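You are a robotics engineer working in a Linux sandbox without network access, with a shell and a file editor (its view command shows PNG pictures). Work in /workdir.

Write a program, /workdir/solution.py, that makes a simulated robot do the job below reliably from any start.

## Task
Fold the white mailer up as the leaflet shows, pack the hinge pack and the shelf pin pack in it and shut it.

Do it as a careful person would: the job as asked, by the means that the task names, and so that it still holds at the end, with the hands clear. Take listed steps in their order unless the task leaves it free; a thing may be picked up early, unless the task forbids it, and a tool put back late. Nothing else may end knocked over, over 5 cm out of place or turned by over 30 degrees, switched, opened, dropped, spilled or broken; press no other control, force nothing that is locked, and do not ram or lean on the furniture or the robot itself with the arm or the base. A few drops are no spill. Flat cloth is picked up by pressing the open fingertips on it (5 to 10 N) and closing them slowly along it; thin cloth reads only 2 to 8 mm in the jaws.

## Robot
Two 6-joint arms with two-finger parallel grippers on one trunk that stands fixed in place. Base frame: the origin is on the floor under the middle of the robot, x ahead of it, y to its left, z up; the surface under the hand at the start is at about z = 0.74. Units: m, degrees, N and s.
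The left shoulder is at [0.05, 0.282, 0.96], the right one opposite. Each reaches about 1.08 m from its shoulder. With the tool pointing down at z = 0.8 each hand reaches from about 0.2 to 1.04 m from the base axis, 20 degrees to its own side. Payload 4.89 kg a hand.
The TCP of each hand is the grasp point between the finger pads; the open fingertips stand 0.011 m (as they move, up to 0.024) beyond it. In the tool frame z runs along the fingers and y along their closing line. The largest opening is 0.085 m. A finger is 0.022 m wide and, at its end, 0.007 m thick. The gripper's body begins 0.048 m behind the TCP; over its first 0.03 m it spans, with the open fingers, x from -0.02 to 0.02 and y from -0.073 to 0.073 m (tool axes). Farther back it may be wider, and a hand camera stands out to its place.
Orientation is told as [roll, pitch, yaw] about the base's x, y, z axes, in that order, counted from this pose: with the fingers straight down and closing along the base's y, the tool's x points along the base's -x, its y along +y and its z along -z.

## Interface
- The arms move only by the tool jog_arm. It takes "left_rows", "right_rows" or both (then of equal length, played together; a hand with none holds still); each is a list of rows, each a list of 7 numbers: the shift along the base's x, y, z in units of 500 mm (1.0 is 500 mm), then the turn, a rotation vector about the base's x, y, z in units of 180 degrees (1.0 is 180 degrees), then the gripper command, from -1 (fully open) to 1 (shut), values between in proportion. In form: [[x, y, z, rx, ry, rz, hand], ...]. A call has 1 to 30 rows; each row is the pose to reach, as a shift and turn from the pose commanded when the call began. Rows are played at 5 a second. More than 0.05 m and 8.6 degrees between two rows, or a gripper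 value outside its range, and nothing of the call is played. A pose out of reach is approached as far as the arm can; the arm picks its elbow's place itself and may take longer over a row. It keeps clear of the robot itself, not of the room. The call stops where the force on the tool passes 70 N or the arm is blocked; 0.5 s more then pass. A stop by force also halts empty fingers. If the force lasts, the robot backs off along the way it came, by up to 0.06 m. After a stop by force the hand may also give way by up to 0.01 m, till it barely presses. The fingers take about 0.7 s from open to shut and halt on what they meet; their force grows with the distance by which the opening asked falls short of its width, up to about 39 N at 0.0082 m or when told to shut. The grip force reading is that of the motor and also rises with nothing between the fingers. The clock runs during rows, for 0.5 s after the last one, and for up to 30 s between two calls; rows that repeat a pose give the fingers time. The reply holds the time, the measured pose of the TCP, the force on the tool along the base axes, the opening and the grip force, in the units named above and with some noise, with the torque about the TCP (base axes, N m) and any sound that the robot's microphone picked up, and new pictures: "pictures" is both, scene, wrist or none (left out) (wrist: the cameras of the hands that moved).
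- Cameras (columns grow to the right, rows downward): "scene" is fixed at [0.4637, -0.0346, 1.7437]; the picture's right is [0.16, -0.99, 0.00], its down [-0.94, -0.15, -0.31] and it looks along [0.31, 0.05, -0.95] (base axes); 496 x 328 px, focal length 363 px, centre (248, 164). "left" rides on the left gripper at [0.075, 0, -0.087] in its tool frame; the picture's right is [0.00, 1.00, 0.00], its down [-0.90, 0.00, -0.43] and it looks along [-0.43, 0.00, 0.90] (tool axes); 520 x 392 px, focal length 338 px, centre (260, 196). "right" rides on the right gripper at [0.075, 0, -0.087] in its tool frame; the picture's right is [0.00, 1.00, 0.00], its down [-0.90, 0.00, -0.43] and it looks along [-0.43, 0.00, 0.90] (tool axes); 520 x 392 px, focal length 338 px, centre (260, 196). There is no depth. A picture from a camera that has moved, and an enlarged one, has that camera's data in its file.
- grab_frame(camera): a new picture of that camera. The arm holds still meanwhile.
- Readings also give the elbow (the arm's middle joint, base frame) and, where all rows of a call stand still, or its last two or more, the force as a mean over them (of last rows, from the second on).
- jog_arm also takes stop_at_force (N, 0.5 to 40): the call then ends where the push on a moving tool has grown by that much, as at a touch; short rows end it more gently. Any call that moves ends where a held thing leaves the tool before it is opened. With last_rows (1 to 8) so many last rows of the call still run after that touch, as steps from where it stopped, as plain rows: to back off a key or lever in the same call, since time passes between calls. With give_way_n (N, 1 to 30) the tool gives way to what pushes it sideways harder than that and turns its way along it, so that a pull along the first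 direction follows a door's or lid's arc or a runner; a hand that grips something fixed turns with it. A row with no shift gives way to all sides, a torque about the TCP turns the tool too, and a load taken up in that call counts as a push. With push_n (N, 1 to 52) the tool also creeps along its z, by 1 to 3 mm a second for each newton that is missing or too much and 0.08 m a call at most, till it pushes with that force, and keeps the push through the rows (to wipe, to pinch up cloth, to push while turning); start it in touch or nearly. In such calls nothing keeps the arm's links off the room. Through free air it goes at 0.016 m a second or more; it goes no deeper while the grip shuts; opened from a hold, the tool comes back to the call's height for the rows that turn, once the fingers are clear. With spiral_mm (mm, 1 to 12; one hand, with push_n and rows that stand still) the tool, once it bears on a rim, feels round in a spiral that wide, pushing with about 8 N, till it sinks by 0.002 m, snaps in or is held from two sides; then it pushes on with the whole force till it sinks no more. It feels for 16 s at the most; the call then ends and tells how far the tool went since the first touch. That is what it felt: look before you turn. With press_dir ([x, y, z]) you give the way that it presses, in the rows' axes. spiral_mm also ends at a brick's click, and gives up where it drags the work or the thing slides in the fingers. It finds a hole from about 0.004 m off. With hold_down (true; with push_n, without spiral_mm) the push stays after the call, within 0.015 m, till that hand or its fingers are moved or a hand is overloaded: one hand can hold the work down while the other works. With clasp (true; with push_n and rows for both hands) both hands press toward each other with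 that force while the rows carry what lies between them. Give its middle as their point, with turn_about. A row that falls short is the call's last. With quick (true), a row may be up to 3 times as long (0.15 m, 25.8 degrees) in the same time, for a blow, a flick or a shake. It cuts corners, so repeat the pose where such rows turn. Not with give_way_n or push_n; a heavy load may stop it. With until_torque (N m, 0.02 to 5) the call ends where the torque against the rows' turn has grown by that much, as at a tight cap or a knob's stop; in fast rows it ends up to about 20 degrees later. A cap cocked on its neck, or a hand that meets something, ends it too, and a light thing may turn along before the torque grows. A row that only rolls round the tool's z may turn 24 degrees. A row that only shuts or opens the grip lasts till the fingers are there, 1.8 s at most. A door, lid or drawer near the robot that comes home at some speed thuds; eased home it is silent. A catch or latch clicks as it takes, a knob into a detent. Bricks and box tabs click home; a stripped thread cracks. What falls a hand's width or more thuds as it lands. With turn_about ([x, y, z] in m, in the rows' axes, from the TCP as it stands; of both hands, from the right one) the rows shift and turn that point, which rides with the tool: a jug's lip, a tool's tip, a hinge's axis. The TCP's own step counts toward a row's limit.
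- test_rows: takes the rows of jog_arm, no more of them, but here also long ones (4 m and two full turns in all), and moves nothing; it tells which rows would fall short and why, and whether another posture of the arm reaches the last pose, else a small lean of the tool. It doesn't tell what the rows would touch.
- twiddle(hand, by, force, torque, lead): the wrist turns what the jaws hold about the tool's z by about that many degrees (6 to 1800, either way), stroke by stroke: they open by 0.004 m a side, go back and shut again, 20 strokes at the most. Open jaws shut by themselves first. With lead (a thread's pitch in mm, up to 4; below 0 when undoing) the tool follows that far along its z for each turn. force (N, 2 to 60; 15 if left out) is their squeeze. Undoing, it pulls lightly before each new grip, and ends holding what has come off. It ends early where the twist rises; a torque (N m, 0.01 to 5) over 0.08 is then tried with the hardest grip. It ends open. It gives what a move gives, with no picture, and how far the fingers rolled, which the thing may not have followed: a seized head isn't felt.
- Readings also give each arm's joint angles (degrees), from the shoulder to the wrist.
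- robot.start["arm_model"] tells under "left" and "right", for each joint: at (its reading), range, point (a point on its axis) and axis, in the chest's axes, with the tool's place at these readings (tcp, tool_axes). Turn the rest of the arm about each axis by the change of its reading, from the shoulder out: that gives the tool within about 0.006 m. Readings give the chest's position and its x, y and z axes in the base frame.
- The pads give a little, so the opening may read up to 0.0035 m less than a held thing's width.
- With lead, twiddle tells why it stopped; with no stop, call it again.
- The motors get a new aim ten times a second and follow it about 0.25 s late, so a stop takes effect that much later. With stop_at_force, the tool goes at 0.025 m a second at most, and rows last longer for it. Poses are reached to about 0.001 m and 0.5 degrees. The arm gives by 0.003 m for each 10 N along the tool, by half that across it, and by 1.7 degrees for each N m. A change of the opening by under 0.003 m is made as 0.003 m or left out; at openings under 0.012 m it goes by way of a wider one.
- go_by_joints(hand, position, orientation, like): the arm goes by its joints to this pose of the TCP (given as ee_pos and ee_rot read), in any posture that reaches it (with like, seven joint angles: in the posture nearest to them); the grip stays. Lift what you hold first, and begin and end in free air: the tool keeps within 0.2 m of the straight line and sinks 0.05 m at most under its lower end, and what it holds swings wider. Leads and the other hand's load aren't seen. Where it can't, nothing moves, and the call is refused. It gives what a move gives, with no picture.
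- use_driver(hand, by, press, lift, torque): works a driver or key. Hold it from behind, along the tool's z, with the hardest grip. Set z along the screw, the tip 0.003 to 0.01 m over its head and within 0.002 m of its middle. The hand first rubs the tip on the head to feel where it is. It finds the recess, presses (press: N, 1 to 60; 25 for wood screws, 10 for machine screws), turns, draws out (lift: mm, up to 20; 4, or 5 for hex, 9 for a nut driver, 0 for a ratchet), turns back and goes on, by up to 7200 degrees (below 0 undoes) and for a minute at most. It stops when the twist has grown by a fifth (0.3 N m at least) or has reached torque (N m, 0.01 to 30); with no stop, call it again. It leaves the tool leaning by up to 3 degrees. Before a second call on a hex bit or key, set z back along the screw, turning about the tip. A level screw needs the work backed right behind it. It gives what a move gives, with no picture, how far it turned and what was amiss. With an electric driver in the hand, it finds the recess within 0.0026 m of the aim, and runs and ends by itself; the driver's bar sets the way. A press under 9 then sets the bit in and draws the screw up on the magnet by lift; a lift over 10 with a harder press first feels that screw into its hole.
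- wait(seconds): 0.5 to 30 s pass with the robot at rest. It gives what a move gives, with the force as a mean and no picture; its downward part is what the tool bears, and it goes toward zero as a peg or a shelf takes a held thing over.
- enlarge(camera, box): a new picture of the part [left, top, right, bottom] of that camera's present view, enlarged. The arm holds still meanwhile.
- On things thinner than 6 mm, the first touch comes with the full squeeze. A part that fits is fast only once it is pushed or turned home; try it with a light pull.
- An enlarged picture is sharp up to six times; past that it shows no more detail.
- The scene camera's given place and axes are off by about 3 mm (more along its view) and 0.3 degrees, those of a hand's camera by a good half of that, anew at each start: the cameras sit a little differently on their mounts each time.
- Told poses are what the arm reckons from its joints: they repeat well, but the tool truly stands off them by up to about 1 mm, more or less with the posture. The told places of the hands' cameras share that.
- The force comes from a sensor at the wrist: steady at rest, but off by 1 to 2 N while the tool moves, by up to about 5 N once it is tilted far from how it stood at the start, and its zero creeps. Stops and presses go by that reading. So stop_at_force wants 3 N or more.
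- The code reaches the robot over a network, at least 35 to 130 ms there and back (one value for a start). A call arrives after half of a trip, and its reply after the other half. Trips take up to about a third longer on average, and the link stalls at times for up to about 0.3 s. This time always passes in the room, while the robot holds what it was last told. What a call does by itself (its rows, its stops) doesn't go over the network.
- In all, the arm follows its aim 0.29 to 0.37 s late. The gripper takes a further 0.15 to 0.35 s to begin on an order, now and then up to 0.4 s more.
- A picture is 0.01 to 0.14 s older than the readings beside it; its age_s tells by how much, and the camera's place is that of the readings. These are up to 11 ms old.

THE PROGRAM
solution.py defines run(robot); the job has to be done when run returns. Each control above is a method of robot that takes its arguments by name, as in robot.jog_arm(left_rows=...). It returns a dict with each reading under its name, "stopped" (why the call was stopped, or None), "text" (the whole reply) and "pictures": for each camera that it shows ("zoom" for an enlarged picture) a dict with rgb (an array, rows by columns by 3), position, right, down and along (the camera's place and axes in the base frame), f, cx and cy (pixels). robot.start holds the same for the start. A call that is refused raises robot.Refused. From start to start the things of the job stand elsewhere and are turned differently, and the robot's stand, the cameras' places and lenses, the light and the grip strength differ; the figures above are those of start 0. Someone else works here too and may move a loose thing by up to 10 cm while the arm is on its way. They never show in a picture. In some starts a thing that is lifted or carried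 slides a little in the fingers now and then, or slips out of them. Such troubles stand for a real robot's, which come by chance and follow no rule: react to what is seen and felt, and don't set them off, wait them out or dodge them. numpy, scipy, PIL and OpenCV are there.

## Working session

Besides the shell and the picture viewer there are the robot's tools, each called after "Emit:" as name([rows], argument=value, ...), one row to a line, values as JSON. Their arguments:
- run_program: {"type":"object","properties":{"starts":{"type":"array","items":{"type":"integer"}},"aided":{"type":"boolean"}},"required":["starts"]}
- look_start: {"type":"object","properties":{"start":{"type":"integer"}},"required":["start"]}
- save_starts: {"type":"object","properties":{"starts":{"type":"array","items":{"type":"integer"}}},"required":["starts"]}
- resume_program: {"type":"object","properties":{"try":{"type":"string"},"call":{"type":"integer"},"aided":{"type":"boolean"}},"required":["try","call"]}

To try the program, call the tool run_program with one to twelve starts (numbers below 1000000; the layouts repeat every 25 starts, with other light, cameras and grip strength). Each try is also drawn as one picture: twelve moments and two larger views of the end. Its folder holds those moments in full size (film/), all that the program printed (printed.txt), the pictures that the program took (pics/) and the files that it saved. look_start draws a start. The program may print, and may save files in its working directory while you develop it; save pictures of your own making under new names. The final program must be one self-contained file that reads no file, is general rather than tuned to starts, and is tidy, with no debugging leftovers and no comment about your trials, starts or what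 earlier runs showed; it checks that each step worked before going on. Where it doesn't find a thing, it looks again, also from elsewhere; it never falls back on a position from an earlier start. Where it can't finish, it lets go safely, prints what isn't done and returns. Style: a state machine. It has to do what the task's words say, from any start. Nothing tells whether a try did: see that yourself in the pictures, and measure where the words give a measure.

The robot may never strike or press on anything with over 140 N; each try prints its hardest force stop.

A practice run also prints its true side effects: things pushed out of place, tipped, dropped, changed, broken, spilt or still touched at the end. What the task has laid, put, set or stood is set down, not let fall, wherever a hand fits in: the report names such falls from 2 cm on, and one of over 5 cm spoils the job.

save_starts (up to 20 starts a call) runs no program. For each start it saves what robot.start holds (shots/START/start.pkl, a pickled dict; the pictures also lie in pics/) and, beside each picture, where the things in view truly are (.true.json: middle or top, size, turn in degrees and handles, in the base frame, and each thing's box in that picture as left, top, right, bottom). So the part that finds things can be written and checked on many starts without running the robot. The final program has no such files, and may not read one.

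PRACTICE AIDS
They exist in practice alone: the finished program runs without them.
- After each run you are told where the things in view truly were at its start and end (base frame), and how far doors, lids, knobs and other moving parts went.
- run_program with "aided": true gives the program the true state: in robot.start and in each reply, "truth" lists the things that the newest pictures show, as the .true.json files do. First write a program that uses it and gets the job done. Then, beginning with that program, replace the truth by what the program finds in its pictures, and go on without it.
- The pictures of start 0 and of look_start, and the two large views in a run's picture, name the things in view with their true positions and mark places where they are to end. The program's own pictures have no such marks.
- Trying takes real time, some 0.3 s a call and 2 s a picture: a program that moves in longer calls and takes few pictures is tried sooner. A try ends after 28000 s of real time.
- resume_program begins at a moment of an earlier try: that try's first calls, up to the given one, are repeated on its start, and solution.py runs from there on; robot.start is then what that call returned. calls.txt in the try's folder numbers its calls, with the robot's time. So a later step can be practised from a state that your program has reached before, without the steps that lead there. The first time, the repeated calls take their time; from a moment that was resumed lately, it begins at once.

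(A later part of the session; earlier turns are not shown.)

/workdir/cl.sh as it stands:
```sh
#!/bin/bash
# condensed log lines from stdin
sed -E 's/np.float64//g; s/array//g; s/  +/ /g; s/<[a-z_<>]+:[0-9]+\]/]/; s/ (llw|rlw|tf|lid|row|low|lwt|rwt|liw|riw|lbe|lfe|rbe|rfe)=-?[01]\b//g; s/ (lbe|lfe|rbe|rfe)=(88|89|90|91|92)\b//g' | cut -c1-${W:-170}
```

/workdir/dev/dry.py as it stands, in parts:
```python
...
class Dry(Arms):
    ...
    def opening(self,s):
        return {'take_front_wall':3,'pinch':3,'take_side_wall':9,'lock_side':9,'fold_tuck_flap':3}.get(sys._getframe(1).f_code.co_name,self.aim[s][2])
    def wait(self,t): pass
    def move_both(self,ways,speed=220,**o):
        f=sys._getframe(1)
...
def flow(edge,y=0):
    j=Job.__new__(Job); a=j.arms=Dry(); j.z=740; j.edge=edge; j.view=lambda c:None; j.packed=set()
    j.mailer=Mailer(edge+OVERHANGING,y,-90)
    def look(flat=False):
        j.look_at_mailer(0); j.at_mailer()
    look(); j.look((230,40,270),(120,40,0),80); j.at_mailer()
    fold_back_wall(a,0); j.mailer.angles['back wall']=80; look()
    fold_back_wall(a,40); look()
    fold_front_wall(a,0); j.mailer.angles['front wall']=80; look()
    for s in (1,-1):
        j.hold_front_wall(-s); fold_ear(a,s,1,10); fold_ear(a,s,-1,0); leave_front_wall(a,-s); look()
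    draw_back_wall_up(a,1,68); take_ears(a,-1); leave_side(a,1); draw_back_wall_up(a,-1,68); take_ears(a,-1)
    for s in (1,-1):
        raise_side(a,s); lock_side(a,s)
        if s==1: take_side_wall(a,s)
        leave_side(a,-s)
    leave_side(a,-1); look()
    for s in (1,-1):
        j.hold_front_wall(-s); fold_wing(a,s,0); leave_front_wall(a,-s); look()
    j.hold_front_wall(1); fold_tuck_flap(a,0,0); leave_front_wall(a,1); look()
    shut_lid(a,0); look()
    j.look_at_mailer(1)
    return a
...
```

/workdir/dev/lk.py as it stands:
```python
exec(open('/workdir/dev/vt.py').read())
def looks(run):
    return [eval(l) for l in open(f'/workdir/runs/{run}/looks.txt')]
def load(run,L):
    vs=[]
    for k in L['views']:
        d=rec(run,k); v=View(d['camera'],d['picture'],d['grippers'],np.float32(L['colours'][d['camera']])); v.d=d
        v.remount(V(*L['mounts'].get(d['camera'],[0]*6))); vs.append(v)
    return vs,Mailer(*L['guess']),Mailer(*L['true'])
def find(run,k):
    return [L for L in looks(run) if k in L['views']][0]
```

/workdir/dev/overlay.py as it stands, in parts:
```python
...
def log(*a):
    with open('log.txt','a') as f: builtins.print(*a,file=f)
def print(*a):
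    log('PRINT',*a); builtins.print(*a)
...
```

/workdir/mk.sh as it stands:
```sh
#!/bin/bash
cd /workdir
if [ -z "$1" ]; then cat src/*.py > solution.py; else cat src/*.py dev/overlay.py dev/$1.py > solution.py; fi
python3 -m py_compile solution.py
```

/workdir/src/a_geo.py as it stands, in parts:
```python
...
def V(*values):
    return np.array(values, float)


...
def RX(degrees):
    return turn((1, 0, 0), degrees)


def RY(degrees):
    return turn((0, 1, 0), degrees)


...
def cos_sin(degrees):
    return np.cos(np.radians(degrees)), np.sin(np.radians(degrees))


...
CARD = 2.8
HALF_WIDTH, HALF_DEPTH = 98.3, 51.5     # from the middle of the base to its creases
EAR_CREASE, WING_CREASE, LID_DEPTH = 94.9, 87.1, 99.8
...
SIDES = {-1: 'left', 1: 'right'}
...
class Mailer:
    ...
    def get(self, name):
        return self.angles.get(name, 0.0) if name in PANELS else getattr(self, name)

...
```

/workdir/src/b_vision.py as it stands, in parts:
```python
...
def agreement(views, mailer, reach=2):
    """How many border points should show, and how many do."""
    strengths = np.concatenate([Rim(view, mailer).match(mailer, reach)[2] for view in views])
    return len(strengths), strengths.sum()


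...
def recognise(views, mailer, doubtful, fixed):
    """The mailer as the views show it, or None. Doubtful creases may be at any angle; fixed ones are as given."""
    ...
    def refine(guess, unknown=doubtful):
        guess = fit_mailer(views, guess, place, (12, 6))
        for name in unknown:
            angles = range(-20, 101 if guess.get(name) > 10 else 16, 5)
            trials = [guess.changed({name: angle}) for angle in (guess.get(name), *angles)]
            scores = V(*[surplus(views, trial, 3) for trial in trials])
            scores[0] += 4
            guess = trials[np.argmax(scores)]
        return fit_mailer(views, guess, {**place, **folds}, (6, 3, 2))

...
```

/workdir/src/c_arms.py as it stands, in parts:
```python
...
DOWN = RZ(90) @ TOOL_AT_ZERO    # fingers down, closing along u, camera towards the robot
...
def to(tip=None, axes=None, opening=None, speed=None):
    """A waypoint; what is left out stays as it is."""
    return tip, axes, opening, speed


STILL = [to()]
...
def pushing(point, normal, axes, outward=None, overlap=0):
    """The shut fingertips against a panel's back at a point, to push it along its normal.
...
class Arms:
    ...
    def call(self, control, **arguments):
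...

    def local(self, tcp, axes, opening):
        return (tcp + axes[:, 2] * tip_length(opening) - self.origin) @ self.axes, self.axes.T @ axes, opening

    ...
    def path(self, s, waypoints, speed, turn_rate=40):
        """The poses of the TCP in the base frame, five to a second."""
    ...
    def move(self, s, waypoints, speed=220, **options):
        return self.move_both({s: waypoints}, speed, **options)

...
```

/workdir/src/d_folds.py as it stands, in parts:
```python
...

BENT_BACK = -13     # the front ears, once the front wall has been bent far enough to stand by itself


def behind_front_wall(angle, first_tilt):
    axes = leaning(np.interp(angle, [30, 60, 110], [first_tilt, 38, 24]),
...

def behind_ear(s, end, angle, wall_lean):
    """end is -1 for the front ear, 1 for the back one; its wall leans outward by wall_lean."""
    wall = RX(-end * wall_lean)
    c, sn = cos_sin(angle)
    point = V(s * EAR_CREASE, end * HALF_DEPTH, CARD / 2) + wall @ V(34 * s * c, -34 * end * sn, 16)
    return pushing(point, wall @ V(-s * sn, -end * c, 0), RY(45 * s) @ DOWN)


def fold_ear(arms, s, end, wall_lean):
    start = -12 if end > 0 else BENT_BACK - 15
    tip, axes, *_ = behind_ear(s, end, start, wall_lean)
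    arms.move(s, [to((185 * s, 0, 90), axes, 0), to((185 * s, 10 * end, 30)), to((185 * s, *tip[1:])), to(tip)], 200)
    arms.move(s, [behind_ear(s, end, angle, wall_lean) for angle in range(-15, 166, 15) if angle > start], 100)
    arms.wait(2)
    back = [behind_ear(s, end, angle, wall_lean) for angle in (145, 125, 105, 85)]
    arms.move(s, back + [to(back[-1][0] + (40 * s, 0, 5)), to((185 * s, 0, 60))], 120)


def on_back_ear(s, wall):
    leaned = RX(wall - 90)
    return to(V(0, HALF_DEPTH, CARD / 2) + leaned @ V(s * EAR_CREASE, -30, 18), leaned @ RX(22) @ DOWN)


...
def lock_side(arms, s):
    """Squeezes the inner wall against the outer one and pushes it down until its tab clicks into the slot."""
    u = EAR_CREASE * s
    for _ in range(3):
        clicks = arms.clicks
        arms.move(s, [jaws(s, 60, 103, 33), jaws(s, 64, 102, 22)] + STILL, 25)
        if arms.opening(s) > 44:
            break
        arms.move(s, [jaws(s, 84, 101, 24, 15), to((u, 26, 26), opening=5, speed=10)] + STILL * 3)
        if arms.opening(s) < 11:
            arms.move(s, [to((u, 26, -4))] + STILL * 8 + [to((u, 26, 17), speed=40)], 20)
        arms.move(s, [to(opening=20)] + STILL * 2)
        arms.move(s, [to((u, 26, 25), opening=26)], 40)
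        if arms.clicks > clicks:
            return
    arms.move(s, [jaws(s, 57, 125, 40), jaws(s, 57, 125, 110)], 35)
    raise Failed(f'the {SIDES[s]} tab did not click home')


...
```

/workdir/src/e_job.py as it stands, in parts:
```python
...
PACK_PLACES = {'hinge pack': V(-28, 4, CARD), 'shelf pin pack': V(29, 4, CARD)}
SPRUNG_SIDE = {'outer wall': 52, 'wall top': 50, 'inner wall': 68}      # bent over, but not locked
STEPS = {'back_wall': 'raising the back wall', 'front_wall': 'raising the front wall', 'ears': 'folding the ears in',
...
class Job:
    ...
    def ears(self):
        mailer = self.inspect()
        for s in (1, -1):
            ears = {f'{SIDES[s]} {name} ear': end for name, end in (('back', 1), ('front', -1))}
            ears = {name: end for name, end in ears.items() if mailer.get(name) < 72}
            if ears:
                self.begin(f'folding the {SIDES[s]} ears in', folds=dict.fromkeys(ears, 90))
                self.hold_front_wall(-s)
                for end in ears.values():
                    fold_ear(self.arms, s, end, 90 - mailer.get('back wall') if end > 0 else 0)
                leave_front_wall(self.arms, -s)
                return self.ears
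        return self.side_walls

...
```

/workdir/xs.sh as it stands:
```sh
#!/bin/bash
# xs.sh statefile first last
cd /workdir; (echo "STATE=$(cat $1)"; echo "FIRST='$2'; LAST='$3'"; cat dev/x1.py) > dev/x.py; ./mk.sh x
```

```bash
cd /workdir && python3 - <<'E'
p='src/d_folds.py'; t=open(p).read()
old=t[t.index("def behind_ear"):t.index("def on_back_ear")]
new='''def behind_ear(s, end, angle, wall_lean):
    """end is -1 for the front ear, 1 for the back one; its wall leans outward by wall_lean."""
    wall = RX(-end * wall_lean)
    c, sn = cos_sin(angle)
    point = V(s * EAR_CREASE, end * HALF_DEPTH, CARD / 2) + wall @ V(34 * s * c, -34 * end * sn, 16)
    return pushing(point, wall @ V(-s * sn, -end * c, 0), RY(s * np.interp(angle, [-80, -45], [10, 45])) @ DOWN)


def fold_ear(arms, s, end, ear, wall_lean):
    """The finger comes from the side, wide enough to pass the end of an ear that is bent back."""
    start = min(ear, 0) - 12
    tip, axes, *_ = behind_ear(s, end, start, wall_lean)
    lane = tip - (0, end * min(ear, 0) / 2, 0)
    arms.move(s, [to((185 * s, 0, 90), RY(45 * s) @ DOWN, 0), to((185 * s, 10 * end, 30)), to((185 * s, *lane[1:])),
                  to(lane, axes), to(tip)], 200)
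    arms.move(s, [behind_ear(s, end, angle, wall_lean) for angle in range(-90, 166, 15) if angle > start], 100)
    arms.wait(2)
    back = [behind_ear(s, end, angle, wall_lean) for angle in (145, 125, 105, 85)]
    arms.move(s, back + [to(back[-1][0] + (40 * s, 0, 5)), to((185 * s, 0, 60))], 120)


'''
t=t.replace(old,new)
t=t.replace("BENT_BACK = -13     # the front ears, once the front wall has been bent far enough to stand by itself\n\n\n","")
t=t.replace("""opening=5, speed=10)] + STILL * 3)
        if arms.opening(s) < 11:
""","""opening=5, speed=10)] + STILL * 3)
        if arms.grip_force(s) < 21:
            arms.move(s, [to(opening=0)] + STILL * 3)
        if arms.opening(s) < 11:
""")
open(p,'w').write(t)
p='src/c_arms.py'; t=open(p).read()
t=t.replace("""    def local(self""","""    def grip_force(self, s):
        return self.reply[SIDES[s] + '_finger_force']

    def local(self""")
open(p,'w').write(t)
p='src/e_job.py'; t=open(p).read()
t=t.replace("""                for end in ears.values():
                    fold_ear(self.arms, s, end, 90""","""                for name, end in ears.items():
                    fold_ear(self.arms, s, end, mailer.get(name), 90""")
t=t.replace("SPRUNG_SIDE = {","BENT_BACK = -15                     # the front ears, once the front wall has been bent far enough to stand\nSPRUNG_SIDE = {",1)
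open(p,'w').write(t)
p='src/b_vision.py'; t=open(p).read()
t=t.replace("angles = range(-20, 101 if","angles = range(-90 if name.endswith('ear') else -20, 101 if")
open(p,'w').write(t)
p='dev/dry.py'; t=open(p).read()
t=t.replace("fold_ear(a,s,1,10); fold_ear(a,s,-1,0)","fold_ear(a,s,1,0,10); fold_ear(a,s,-1,-20,0)").replace("    def wait(self,t): pass","    def wait(self,t): pass\n    def grip_force(self,s): return 30")
open(p,'w').write(t)
E
cat dev/vt.py | head -20; python3 dev/dry.py | head -20
cat > dev/t3.py <<'E'
exec(open('/workdir/dev/lk.py').read())
import sys,os
from multiprocessing import Pool
def one(a):
    run,L=a; vs,g,t=load(run,L)
    m=recognise(vs,g,L['doubtful'],set(L['fixed']))
    if m is None: return f"{run} {L['views']} None"
    e,n=agreement(vs,m)
    return f"{run} {L['views']} {n/e:.2f} "+' '.join(f"{k[0]+k.split()[1][0]}={m.get(k):.0f}/{t.get(k):.0f}" for k in L['doubtful'] if k.endswith('ear'))
jobs=[(os.path.basename(r),L) for p in sys.argv[1:] for r in sorted(glob.glob('/workdir/runs/'+p+'_*')) if os.path.exists(r+'/looks.txt') for L in looks(os.path.basename(r)) if any(k.endswith('ear') for k in L['doubtful'])]
with Pool(2) as p:
    for r in p.imap(one,jobs): print(r)
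E
./mk.sh; time python3 dev/t3.py 059 046 045
```

```text
import pickle,glob,time
for f in ('a_geo','b_vision'): exec(open(f'/workdir/src/{f}.py').read())
np.set_printoptions(precision=1,suppress=True,linewidth=200)
def rec(run,k): return pickle.load(open(glob.glob(f'/workdir/runs/{run}/**/v{k:03d}.pkl',recursive=True)[0],'rb'))
def view(run,k,tc=None):
    d=rec(run,k); v=View(d['camera'],d['picture'],d['grippers'],tc); v.d=d; return v
def draw(v,m=None,packs=(),reach=2,sc=1):
    im=cv2.resize(v.rgb.astype(np.uint8),None,fx=sc,fy=sc); hid=cv2.resize(v.hidden,None,fx=sc,fy=sc)>0.5; im[hid]=im[hid]//2+(0,0,90)
    if m is not None:
        r=Rim(v,m); px,_=r.project(m); st=r.match(m,reach)[2]
        for p,s in zip(px,st): cv2.circle(im,tuple(int(x) for x in np.round((p+.5)*sc-.5)),1,(0,200,0) if s>.5 else (255,0,0),-1)
    for p in packs:
        if p is not None:
            for q in v.project(p.corners()): cv2.circle(im,tuple(int(x) for x in np.round((q+.5)*sc-.5)),2,(0,0,255),-1)
    return im
def save(ims,cols,name='/workdir/pics/m.png',scale=1):
    h=max(i.shape[0] for i in ims); w=max(i.shape[1] for i in ims)
    ims=[np.pad(i,((0,h-i.shape[0]),(0,w-i.shape[1]),(0,0))) for i in ims]; ims+=[ims[0]*0]*(-len(ims)%cols)
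    im=np.vstack([np.hstack(ims[i:i+cols]) for i in range(0,len(ims),cols)])
    cv2.imwrite(name,cv2.resize(im,None,fx=scale,fy=scale,interpolation=cv2.INTER_AREA)[...,::-1])
edge 700 0
  fold_back_wall:19 right D=799 Dmin=628 sing=34 j7=69 at [110. 228.  11.]
  fold_back_wall:22 right D=806 Dmin=806 sing=35 j7=5 at [ 70. 228.  11.]
  fold_back_wall:29 right D=802 Dmin=587 sing=35 j7=8 at [ 70. 225.  27.]
  fold_back_wall:26 right D=795 Dmin=662 sing=36 j7=20 at [200. 214. 220.]
  shut_lid:264 right D=800 Dmin=623 sing=39 j7=150 at [30. 80. 30.]
  shut_lid:273 right D=800 Dmin=623 sing=39 j7=149 at [30. 80. 30.]
edge 700 25
  fold_back_wall:19 right D=803 Dmin=630 sing=34 j7=68 at [110. 228.  11.]
  fold_back_wall:22 right D=812 Dmin=812 sing=36 j7=2 at [ 70. 228.  11.]
  fold_back_wall:29 right D=808 Dmin=597 sing=36 j7=6 at [ 70. 225.  27.]
  fold_back_wall:26 right D=798 Dmin=669 sing=36 j7=17 at [ 70. 214.  69.]
  fold_back_wall:29 right D=794 Dmin=597 sing=39 j7=6 at [ 70. 203.  89.]
  shut_lid:264 right D=803 Dmin=626 sing=39 j7=151 at [30. 80. 30.]
  shut_lid:273 right D=803 Dmin=626 sing=39 j7=151 at [30. 80. 30.]
edge 700 -25
  fold_back_wall:19 right D=796 Dmin=627 sing=34 j7=71 at [110. 228.  11.]
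  fold_back_wall:22 right D=802 Dmin=802 sing=35 j7=7 at [ 70. 228.  11.]
  fold_back_wall:29 right D=798 Dmin=579 sing=35 j7=11 at [ 70. 225.  27.]
  fold_back_wall:26 right D=796 Dmin=656 sing=36 j7=23 at [200. 214. 220.]
059_start12 [31, 32] 0.98 lf=-14/-14 rf=-14/-14
059_start12 [33, 34] 0.98 rb=90/91 rf=90/91
059_start12 [35, 36] 0.96 lb=92/92 lf=90/92
059_start14 [30, 31] 0.97 lf=-16/-17 rf=-16/-17
059_start14 [32, 33] 0.97 rb=89/89 rf=90/92
059_start14 [34, 35] 0.96 lb=94/94 lf=90/91
059_start24 [26, 27] 0.97 lf=-19/-20 rf=-18/-20
059_start24 [28, 29] 0.97 rb=89/88 rf=90/92
059_start24 [30, 31] 0.95 lb=92/92 lf=-78/-79
059_start9 [30, 31] 0.98 lf=-15/-16 rf=-15/-16
059_start9 [32, 33] 0.98 rb=90/88 rf=90/92
059_start9 [34, 35] 0.96 lb=93/93 lf=90/92
046_start13 [29, 30] 0.95 rb=90/89 rf=90/92
046_start13 [31, 32] 0.96 lb=92/92 lf=94/91
046_start14 [34, 35] 0.96 rb=90/90 rf=90/92
046_start14 [36, 37] 0.95 lb=92/92 lf=93/92
046_start18 [26, 27] 0.98 rb=89/89 rf=90/91
046_start18 [28, 29] 0.98 lb=92/92 lf=94/92
046_start37 [32, 33] 0.99 rb=91/91 rf=90/91
046_start37 [34, 35] 0.96 lb=93/93 lf=90/93
046_start7 [26, 27] 0.93 rb=90/90 rf=90/92
046_start7 [28, 29] 0.94 lb=93/93 lf=95/93
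046_start9 [29, 30] 0.96 rb=90/89 rf=90/91
046_start9 [31, 32] 0.95 lb=92/92 lf=94/92
real	0m18.426s
user	0m36.059s
sys	0m0.151s
```

```bash
cd /workdir && cat dev/x1.py; sed -E "s/'left front ear': [-0-9.]+/'left front ear': -75.0/" runs/059_start24/state132.txt > /tmp/st.txt; ./xs.sh /tmp/st.txt ears pack; grep -c . solution.py
```

```text
def run(robot):
    job=Job(robot); restore(job,STATE); arms=job.arms
    job.survey=getattr(job,FIRST)
    if LAST: setattr(job,LAST,None)
    try: job.work()
    except GivenUp as e: print('GIVEN UP',e); job.stand_clear()
1369
```

Emit:
resume_program(try="059_start24", call=132, aided=true)

```text
start 24: the program ran to its end; ended at 393 s after 54 calls; force stops 0; side effects: none; picture: runs/060_start24/film.png
truly, at the start (base frame, m): white mailer middle [0.68, 0.054, 0.741], turned 164.0 degrees; hinge pack middle [0.68, 0.289, 0.749], turned 98.0 degrees; white mailer inside top [0.679, 0.051, 0.743], turned 164.0 degrees; shelf pin pack middle [0.642, -0.316, 0.749], turned 135.0 degrees; white mailer tuck flap middle [0.616, -0.164, 0.741], turned to -0.0 degrees (shut 90.0, open 0.0); white mailer lid middle [0.637, -0.094, 0.741], turned to -0.0 degrees (shut 90.0, open 0.0); white mailer right front ear middle [0.589, 0.161, 0.741], turned to -0.0 degrees (shut 90.0, open 0.0); white mailer right lid wing middle [0.535, -0.065, 0.741], turned to 0.0 degrees (shut 90.0, open 0.0); white mailer front wall middle [0.701, 0.129, 0.741], turned to 0.0 degrees (shut 90.0, open 0.0); white mailer left lid wing middle [0.738, -0.124, 0.741], turned to 0.0 degrees (shut 90.0, open 0.0); white mailer right outer wall middle [0.56, 0.089, 0.741], turned to -0.0 degrees (shut 90.0, open 0.0); white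 mailer right wall top middle [0.531, 0.098, 0.741], turned to -0.0 degrees (shut 90.0, open 0.0); white mailer right inner wall middle [0.503, 0.106, 0.741], turned to -0.0 degrees (shut 90.0, open 0.0); white mailer back wall middle [0.658, -0.021, 0.741], turned to -0.0 degrees (shut 90.0, open 0.0); white mailer right back ear middle [0.546, 0.014, 0.741], turned to 0.0 degrees (shut 90.0, open 0.0); white mailer left back ear middle [0.771, -0.052, 0.741], turned to 0.0 degrees (shut 90.0, open 0.0)
truly, at the end (base frame, m): white mailer middle [0.61, -0.001, 0.741], turned -90.0 degrees; hinge pack middle [0.61, 0.385, 0.749], turned -180.0 degrees; white mailer inside top [0.614, -0.001, 0.743], turned -90.0 degrees; shelf pin pack middle [0.609, -0.385, 0.749], turned -180.0 degrees; white mailer tuck flap middle [0.665, -0.001, 0.917], turned to -0.9 degrees (shut 90.0, open 0.0); white mailer right lid wing middle [0.663, -0.107, 0.845], turned to 0.9 degrees (shut 90.0, open 0.0); white mailer lid middle [0.663, -0.001, 0.844], turned to 0.0 degrees (shut 90.0, open 0.0); white mailer right wall top middle [0.611, -0.097, 0.795], turned to 84.5 degrees (shut 90.0, open 0.0); white mailer right inner wall middle [0.611, -0.093, 0.769], turned to 94.7 degrees (shut 90.0, open 0.0); white mailer right outer wall middle [0.611, -0.1, 0.768], turned to 89.5 degrees (shut 90.0, open 0.0); white mailer left lid wing middle [0.663, 0.105, 0.845], turned to 1.0 degrees (shut 90.0, open 0.0); white mailer front wall middle [0.558, -0.001, 0.768], turned to 89.1 degrees (shut 90.0, open 0.0); white mailer left wall top middle [0.61, 0.094, 0.795], turned to 90.5 degrees (shut 90.0, open 0.0); white mailer left front ear middle [0.581, 0.094, 0.767], turned to 89.4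 degrees (shut 90.0, open 0.0); white mailer back wall middle [0.662, -0.001, 0.768], turned to 89.2 degrees (shut 90.0, open 0.0); white mailer left inner wall middle [0.61, 0.09, 0.769], turned to 88.8 degrees (shut 90.0, open 0.0)
truly, parts that move: white mailer tuck flap turns from 90 (shut) to 0 (open) degrees: -0 at the start, -5.1 to 0.1 on the way, -0.9 at the end; white mailer lid turns from 90 (shut) to 0 (open) degrees: -0 at the start, -0 to 13.3 on the way, 0 at the end; white mailer right front ear turns from 90 (shut) to 0 (open) degrees: -0 at the start, -43.2 to 164.7 on the way, 89.4 at the end; white mailer right lid wing turns from 90 (shut) to 0 (open) degrees: 0 at the start, 0 to 1.4 on the way, 0.9 at the end; white mailer front wall turns from 90 (shut) to 0 (open) degrees: 0 at the start, -2.1 to 150.5 on the way, 89.1 at the end; white mailer left lid wing turns from 90 (shut) to 0 (open) degrees: 0 at the start, 0 to 1.3 on the way, 1 at the end; white mailer right outer wall turns from 90 (shut) to 0 (open) degrees: -0 at the start, -0 to 90.5 on the way, 89.5 at the end; white mailer right wall top turns from 90 (shut) to 0 (open) degrees: -0 at the start, -0 to 99.1 on the way, 84.5 at the end
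```

```bash
cd /workdir && L=$(find runs/060_start24 -name log.txt); grep -E "fold_ear|lock_side|LOOK|take_side|leave_side" $L | W=170 ./cl.sh; echo; grep -E "lock_side" runs/055_start14/log.txt | W=170 ./cl.sh
```

```text
LOOK [1, 2] 0.94/587 err [-0.4 -1.5 0.4] guess [-0.2 -1.5 0.4] 
[8 282s fold_ear:811] l:-87.8,-88.0,17.4 F -0.8,-6.6,0.7 w0.0 g22 | bw=70 fw=91 lfe=-84 rbe=87 @5,6,2 y-97
[9 287s fold_ear:813] l:-65.9,-30.2,18.1 F 0.7,0.4,0.0 w0.0 g22 | bw=70 fw=90 lfe=164 rbe=87 @-1,-0,2 y-90
[10 289s fold_ear:814] | bw=70 fw=90 lfe=163 rbe=87 @-1,-0,2 y-90
[11 292s fold_ear:816] l:-185.5,-0.6,60.6 F 1.6,-0.9,-0.1 w0.0 g22 | bw=70 fw=90 rbe=87 @-1,-0,2 y-90
LOOK [3, 4] 0.95/584 err [-0.5 -1.3 -0.3] guess [ 0. -1.5 -0.6]/92 
[21 318s leave_side:919] r:155.1,-8.6,114.9 F 1.2,-0.9,0.5 w0.0 g23 | bw=88 fw=89 @-0,6,2 y-91
[29 336s lock_side:894] r:82.5,25.4,23.9 F 3.8,-2.2,9.9 w37.6 g2 | riw=45 row=90 rwt=99 @-1,9,2 y-89
[30 338s lock_side:897] r:94.0,25.6,25.1 F 2.8,-2.0,1.5 w9.5 g18 | riw=109 row=90 rwt=71 @-1,9,2 y-89
[31 340s lock_side:899] r:94.1,25.5,25.1 F 2.7,-1.9,1.6 w9.5 g18 | riw=109 row=90 rwt=71 @-1,9,2 y-89
[32 344s lock_side:901] r:94.2,25.5,16.1 F 3.3,-1.5,2.4 w9.5 g19 | riw=96 row=90 rwt=85 @-1,9,2 y-89 HEARD click
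[33 346s lock_side:902] r:94.0,25.5,16.3 F 2.4,-0.9,1.9 w19.6 g0 | riw=95 row=90 rwt=85 @-1,8,2 y-90
[34 348s lock_side:903] r:93.9,25.4,24.2 F 2.8,-1.2,1.5 w25.6 g0 | riw=95 row=90 rwt=85 @-0,8,2 y-90
[35 350s take_side_wall:911] r:93.9,14.9,24.6 F 4.0,-1.1,1.8 w9.5 g28 | riw=96 row=90 rwt=85 @-1,8,2 y-90
[36 354s leave_side:919] l:-155.1,-21.6,107.2 F -0.6,-0.2,1.0 w0.0 g22 | bw=88 fw=88 riw=96 row=90 rwt=85 @-2,8,2 y-90
[44 372s lock_side:894] l:-83.4,26.1,24.4 F -4.9,-3.6,9.3 w38.0 g3 | liw=43 low=90 lwt=99 riw=96 row=90 rwt=85 @-1,8,2 y-90
[45 374s lock_side:897] l:-96.1,26.3,24.8 F -4.5,-0.7,2.0 w9.2 g16 r:94.8,14.5,24.7 F 6.9,-0.9,2.5 w9.5 g28 | liw=109 low=90 lwt=71 riw=96 row=90 rwt=85 @-1,8,2 y-90
[46 376s lock_side:899] l:-96.1,26.3,25.1 F -4.5,-0.5,1.5 w9.2 g16 r:94.7,14.5,24.7 F 6.7,-1.4,2.4 w9.5 g28 | liw=109 low=90 lwt=71 riw=96 row=90 rwt=85 @-1,8,2 y-90
[47 380s lock_side:901] l:-95.7,26.5,16.4 F -4.8,-0.5,2.8 w9.5 g27 r:94.9,14.3,24.8 F 7.1,-1.4,2.8 w9.5 g28 | liw=89 low=90 lwt=92 riw=96 row=90 rwt=85 @-0,8,2 y-90 HEARD
[48 382s lock_side:902] l:-94.7,26.3,16.6 F -1.0,-0.9,1.6 w20.3 g0 | liw=89 low=90 lwt=90 riw=96 row=90 rwt=85 @-2,7,2 y-90
[49 384s lock_side:903] l:-94.6,26.1,25.1 F -0.7,-0.9,1.5 w26.5 g0 | liw=89 low=90 lwt=90 riw=96 row=90 rwt=85 @-2,7,2 y-90
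[50 387s leave_side:919] r:153.1,-15.6,119.4 F 2.5,-1.1,1.6 w0.0 g20 | bw=89 fw=89 liw=89 low=90 lwt=90 rwt=84 @-2,7,1 y-90
[51 390s leave_side:919] l:-154.5,-3.9,120.2 F -0.2,-0.7,1.2 w0.0 g20 | liw=89 low=90 lwt=90 riw=95 row=90 rwt=84 @-2,7,1 y-90
LOOK [5, 6] 0.92/593 err [-0.6 -1. 0.2] guess [-6.5 -2.3 -0.3] bw=90/90 fw=90/89 row=88/90 rwt=90/84 riw=90/95 low=88/88 

[58 332s lock_side:883] r:83.2,26.5,25.1 F -0.1,-0.9,7.1 w38.1 g2 | riw=50 row=89 rwt=95 @-0,8,2 y-89
[59 334s lock_side:884] r:94.7,26.6,25.9 F -1.8,-1.0,-0.5 w9.7 g31 | riw=109 row=90 rwt=71 @-0,8,2 y-90
[60 337s lock_side:886] r:94.4,26.9,18.0 F 1.1,-3.0,28.2 w9.7 g17 | riw=90 row=90 rwt=90 @-1,7,2 y-90 HEARD click
[61 339s lock_side:887] r:94.2,25.6,14.6 F -1.8,-2.1,26.2 w19.7 g0 | riw=85 row=90 rwt=94 @-1,8,2 y-89
[62 341s lock_side:888] r:95.0,26.4,25.8 F -0.3,-0.1,-0.3 w26.5 g0 | riw=85 row=90 rwt=94 @-0,7,2 y-90
[72 363s lock_side:883] l:-82.6,25.6,24.6 F 1.0,-2.5,5.4 w37.5 g2 | liw=45 low=90 lwt=99 riw=86 row=90 rwt=94 @-0,7,2 y-90
[73 366s lock_side:884] l:-95.0,26.0,25.7 F -1.1,-0.4,-2.5 w9.2 g16 | liw=110 low=90 lwt=70 riw=86 row=90 rwt=94 @-0,7,2 y-90
[74 368s lock_side:886] l:-95.0,26.6,18.5 F -2.5,-2.4,27.0 w9.7 g22 | liw=94 low=90 lwt=87 riw=86 row=90 rwt=94 @-0,7,2 y-90 HEARD click
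[75 371s lock_side:887] l:-94.1,24.6,14.0 F -1.9,-5.1,23.7 w19.2 g0 | liw=86 low=90 lwt=93 riw=86 row=90 rwt=94 @-0,7,2 y-90
[76 372s lock_side:888] l:-94.6,25.9,24.6 F 1.6,-0.1,-2.2 w26.5 g0 | liw=86 low=90 lwt=93 riw=86 row=90 rwt=94 @-0,7,2 y-90
```

```bash
cd /workdir && python3 - <<'E'
p='src/d_folds.py'; t=open(p).read()
t=t.replace("""        if arms.grip_force(s) < 21:
            arms.move(s, [to(opening=0)] + STILL * 3)
""","")
t=t.replace("""            arms.move(s, [to((u, 26, -4))] + STILL * 8 + [to((u, 26, 17), speed=40)], 20)
        arms.move(s, [to(opening=20)] + STILL * 2)
""","""            arms.move(s, [to((u, 26, -4))] + STILL * 6 + [to((u, 26, 3))], 20)
        # As the fingers open, the palm presses the wall's top flat.
        arms.move(s, [to(opening=20)] + STILL * 5)
""")
open(p,'w').write(t)
p='src/c_arms.py'; t=open(p).read()
t=t.replace("""    def grip_force(self, s):
        return self.reply[SIDES[s] + '_finger_force']

""","")
open(p,'w').write(t)
E
ls runs/060_start24/state*; ./xs.sh runs/060_start24/state015.txt side_walls pack
```

```text
runs/060_start24/state003.txt
runs/060_start24/state015.txt
```

```bash
cd /workdir && sed -i 's/\[to((u, 26, 3))\], 20)/[to((u, 26, 4))], 20)/' src/d_folds.py && ./xs.sh runs/060_start24/state015.txt side_walls pack; head -20 runs/060_start24/calls.txt | cut -c1-100; wc -l runs/060_start24/calls.txt
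```

```text
1 2.5 s jog_arm
2 2.5 s grab_frame
3 5.9 s jog_arm
4 5.9 s grab_frame
5 6.0 s grab_frame
6 6.1 s test_rows
7 9.1 s jog_arm
8 10.4 s jog_arm
9 10.4 s grab_frame
10 11.6 s jog_arm
11 11.7 s grab_frame
12 13.5 s jog_arm
13 15.2 s jog_arm
14 17.6 s jog_arm
15 18.5 s jog_arm
16 21.4 s jog_arm
17 23.8 s jog_arm
18 25.5 s jog_arm
19 27.0 s jog_arm
20 27.1 s grab_frame
186 runs/060_start24/calls.txt
```

Emit:
resume_program(try="060_start24", call=147, aided=true)

```text
start 24: the program ran to its end; ended at 391 s after 41 calls; force stops 0; side effects: none; picture: runs/061_start24/film.png
truly, at the start (base frame, m): white mailer middle [0.68, 0.054, 0.741], turned 164.0 degrees; hinge pack middle [0.68, 0.289, 0.749], turned 98.0 degrees; white mailer inside top [0.679, 0.051, 0.743], turned 164.0 degrees; shelf pin pack middle [0.642, -0.316, 0.749], turned 135.0 degrees; white mailer tuck flap middle [0.616, -0.164, 0.741], turned to -0.0 degrees (shut 90.0, open 0.0); white mailer lid middle [0.637, -0.094, 0.741], turned to -0.0 degrees (shut 90.0, open 0.0); white mailer right front ear middle [0.589, 0.161, 0.741], turned to -0.0 degrees (shut 90.0, open 0.0); white mailer right lid wing middle [0.535, -0.065, 0.741], turned to 0.0 degrees (shut 90.0, open 0.0); white mailer front wall middle [0.701, 0.129, 0.741], turned to 0.0 degrees (shut 90.0, open 0.0); white mailer left lid wing middle [0.738, -0.124, 0.741], turned to 0.0 degrees (shut 90.0, open 0.0); white mailer right outer wall middle [0.56, 0.089, 0.741], turned to -0.0 degrees (shut 90.0, open 0.0); white mailer right wall top middle [0.531, 0.098, 0.741], turned to -0.0 degrees (shut 90.0, open 0.0); white mailer right inner wall middle [0.503, 0.106, 0.741], turned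 to -0.0 degrees (shut 90.0, open 0.0); white mailer back wall middle [0.658, -0.021, 0.741], turned to -0.0 degrees (shut 90.0, open 0.0); white mailer right back ear middle [0.546, 0.014, 0.741], turned to 0.0 degrees (shut 90.0, open 0.0); white mailer left back ear middle [0.771, -0.052, 0.741], turned to 0.0 degrees (shut 90.0, open 0.0)
truly, at the end (base frame, m): white mailer middle [0.611, -0.003, 0.741], turned -90.0 degrees; hinge pack middle [0.61, 0.385, 0.749], turned -180.0 degrees; white mailer inside top [0.615, -0.003, 0.743], turned -90.0 degrees; shelf pin pack middle [0.609, -0.385, 0.749], turned -180.0 degrees; white mailer tuck flap middle [0.665, -0.003, 0.917], turned to -0.9 degrees (shut 90.0, open 0.0); white mailer right lid wing middle [0.663, -0.109, 0.845], turned to 0.9 degrees (shut 90.0, open 0.0); white mailer lid middle [0.664, -0.003, 0.844], turned to 0.0 degrees (shut 90.0, open 0.0); white mailer right wall top middle [0.61, -0.098, 0.794], turned to 93.1 degrees (shut 90.0, open 0.0); white mailer right inner wall middle [0.61, -0.094, 0.768], turned to 86.1 degrees (shut 90.0, open 0.0); white mailer right outer wall middle [0.61, -0.101, 0.768], turned to 89.5 degrees (shut 90.0, open 0.0); white mailer left lid wing middle [0.664, 0.103, 0.845], turned to 1.0 degrees (shut 90.0, open 0.0); white mailer front wall middle [0.559, -0.002, 0.768], turned to 89.1 degrees (shut 90.0, open 0.0); white mailer left wall top middle [0.611, 0.092, 0.794], turned to 93.5 degrees (shut 90.0, open 0.0); white mailer left front ear middle [0.582, 0.093, 0.767], turned to 89.4 degrees (shut 90.0, open 0.0); white mailer back wall middle [0.663, -0.003, 0.768], turned to 89.2 degrees (shut 90.0, open 0.0); white mailer left inner wall middle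 [0.611, 0.089, 0.768], turned to 85.7 degrees (shut 90.0, open 0.0)
truly, parts that move: white mailer tuck flap turns from 90 (shut) to 0 (open) degrees: -0 at the start, -1 to -0 on the way, -0.9 at the end; white mailer lid turns from 90 (shut) to 0 (open) degrees: -0 at the start, -0 to 0.1 on the way, 0 at the end; white mailer right front ear turns from 90 (shut) to 0 (open) degrees: -0 at the start, -0 to 92 on the way, 89.4 at the end; white mailer right lid wing turns from 90 (shut) to 0 (open) degrees: 0 at the start, 0 to 1 on the way, 0.9 at the end; white mailer front wall turns from 90 (shut) to 0 (open) degrees: 0 at the start, 0 to 91 on the way, 89.1 at the end; white mailer left lid wing turns from 90 (shut) to 0 (open) degrees: 0 at the start, 0 to 1.1 on the way, 1 at the end; white mailer right outer wall turns from 90 (shut) to 0 (open) degrees: -0 at the start, -0 to 90.5 on the way, 89.5 at the end; white mailer right wall top turns from 90 (shut) to 0 (open) degrees: -0 at the start, -0 to 99.1 on the way, 93.1 at the end
```

```bash
cd /workdir && ./mk.sh vis && cat > rs.sh <<'E'
#!/bin/bash
# short result per start: troubles, repeated tasks, stops, last true angles
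cd /workdir; n=${1:-$(ls runs | sort -V | tail -1 | cut -c1-3)}
for d in runs/${n}_start${2:-*}; do L=$d/log.txt; echo "== $d g=$(grep -m1 -oE 'hold_down:[0-9]+\].* g[0-9]+' $L | grep -oE '[0-9]+$')"
grep -E '^BEGIN' $L | sed -E 's/ call.*//; s/BEGIN //' | uniq -c | awk '$1>1 || /finding the (packs|mailer$)|sliding the box|cameras/' | sed -E 's/  +/ /g' | tr '\n' ';'; echo
grep -E '^PRINT|FELLSHORT|LOOK.*none|thud' $L | grep -v 'is folded' | W=150 ./cl.sh | head -8
grep -E 'STOP' $L | grep -vE 'set_down|left the tool' | W=200 ./cl.sh | head -4
grep -E '^LOOK' $L | awk '{split($4,a,"/"); if (a[1]<0.88) print}' | W=150 ./cl.sh | head -4
grep -A12 Traceback $d/printed.txt | tail -5; done
E
chmod +x rs.sh; ./rs.sh 059
```

```text
== runs/059_start12 g=
 2 finding the mailer and the table; 6 sliding the blank to the edge;
PRINT In "survey", the edge of the table is not seen.
[81 142s align:1293] l:-90.4,1.0,6.2 F -2.2,-1.1,1.4 w0.0 g28 r:89.4,-0.4,5.6 F 1.4,2.2,1.5 w0.0 g28 | @-3,-42,1 y-90 STOP stopped in row 3 (right hand): the force on the tool changed by as muc
LOOK [15, 16] 0.87/403 err [-2.2 -1.6 0.4] guess [-21.4 -36.2 2.2] 
LOOK [53, 54] 0.86/505 err [-2.1 2.1 -0.3] guess [ 7.9 0.8 -0.1] lid=93/91 tf=85/88 
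== runs/059_start14 g=
 7 sliding the blank to the edge;
LOOK [10, 11] 0.84/441 err [0.7 0.7 0.3] guess [5. 4.5 0.2] 
LOOK [16, 17] 0.83/381 err [ 2.2 -1.8 0.5] guess [-20.2 -19.1 24.3] 
LOOK [18, 19] 0.86/391 err [ 2.4 -2.4 -0. ] guess [ -3.6 -20.8 18.5] 
== runs/059_start24 g=
 4 sliding the blank to the edge;
LOOK [48, 49] 0.85/543 err [-1.1 1.4 0.1] guess [6.9 0.7 0.7] lid=93/91/-78 rwt=90/84 riw=90/96 lwt=90/85 tf=84/88 
== runs/059_start9 g=
 1 finding the packs; 7 sliding the blank to the edge;
```

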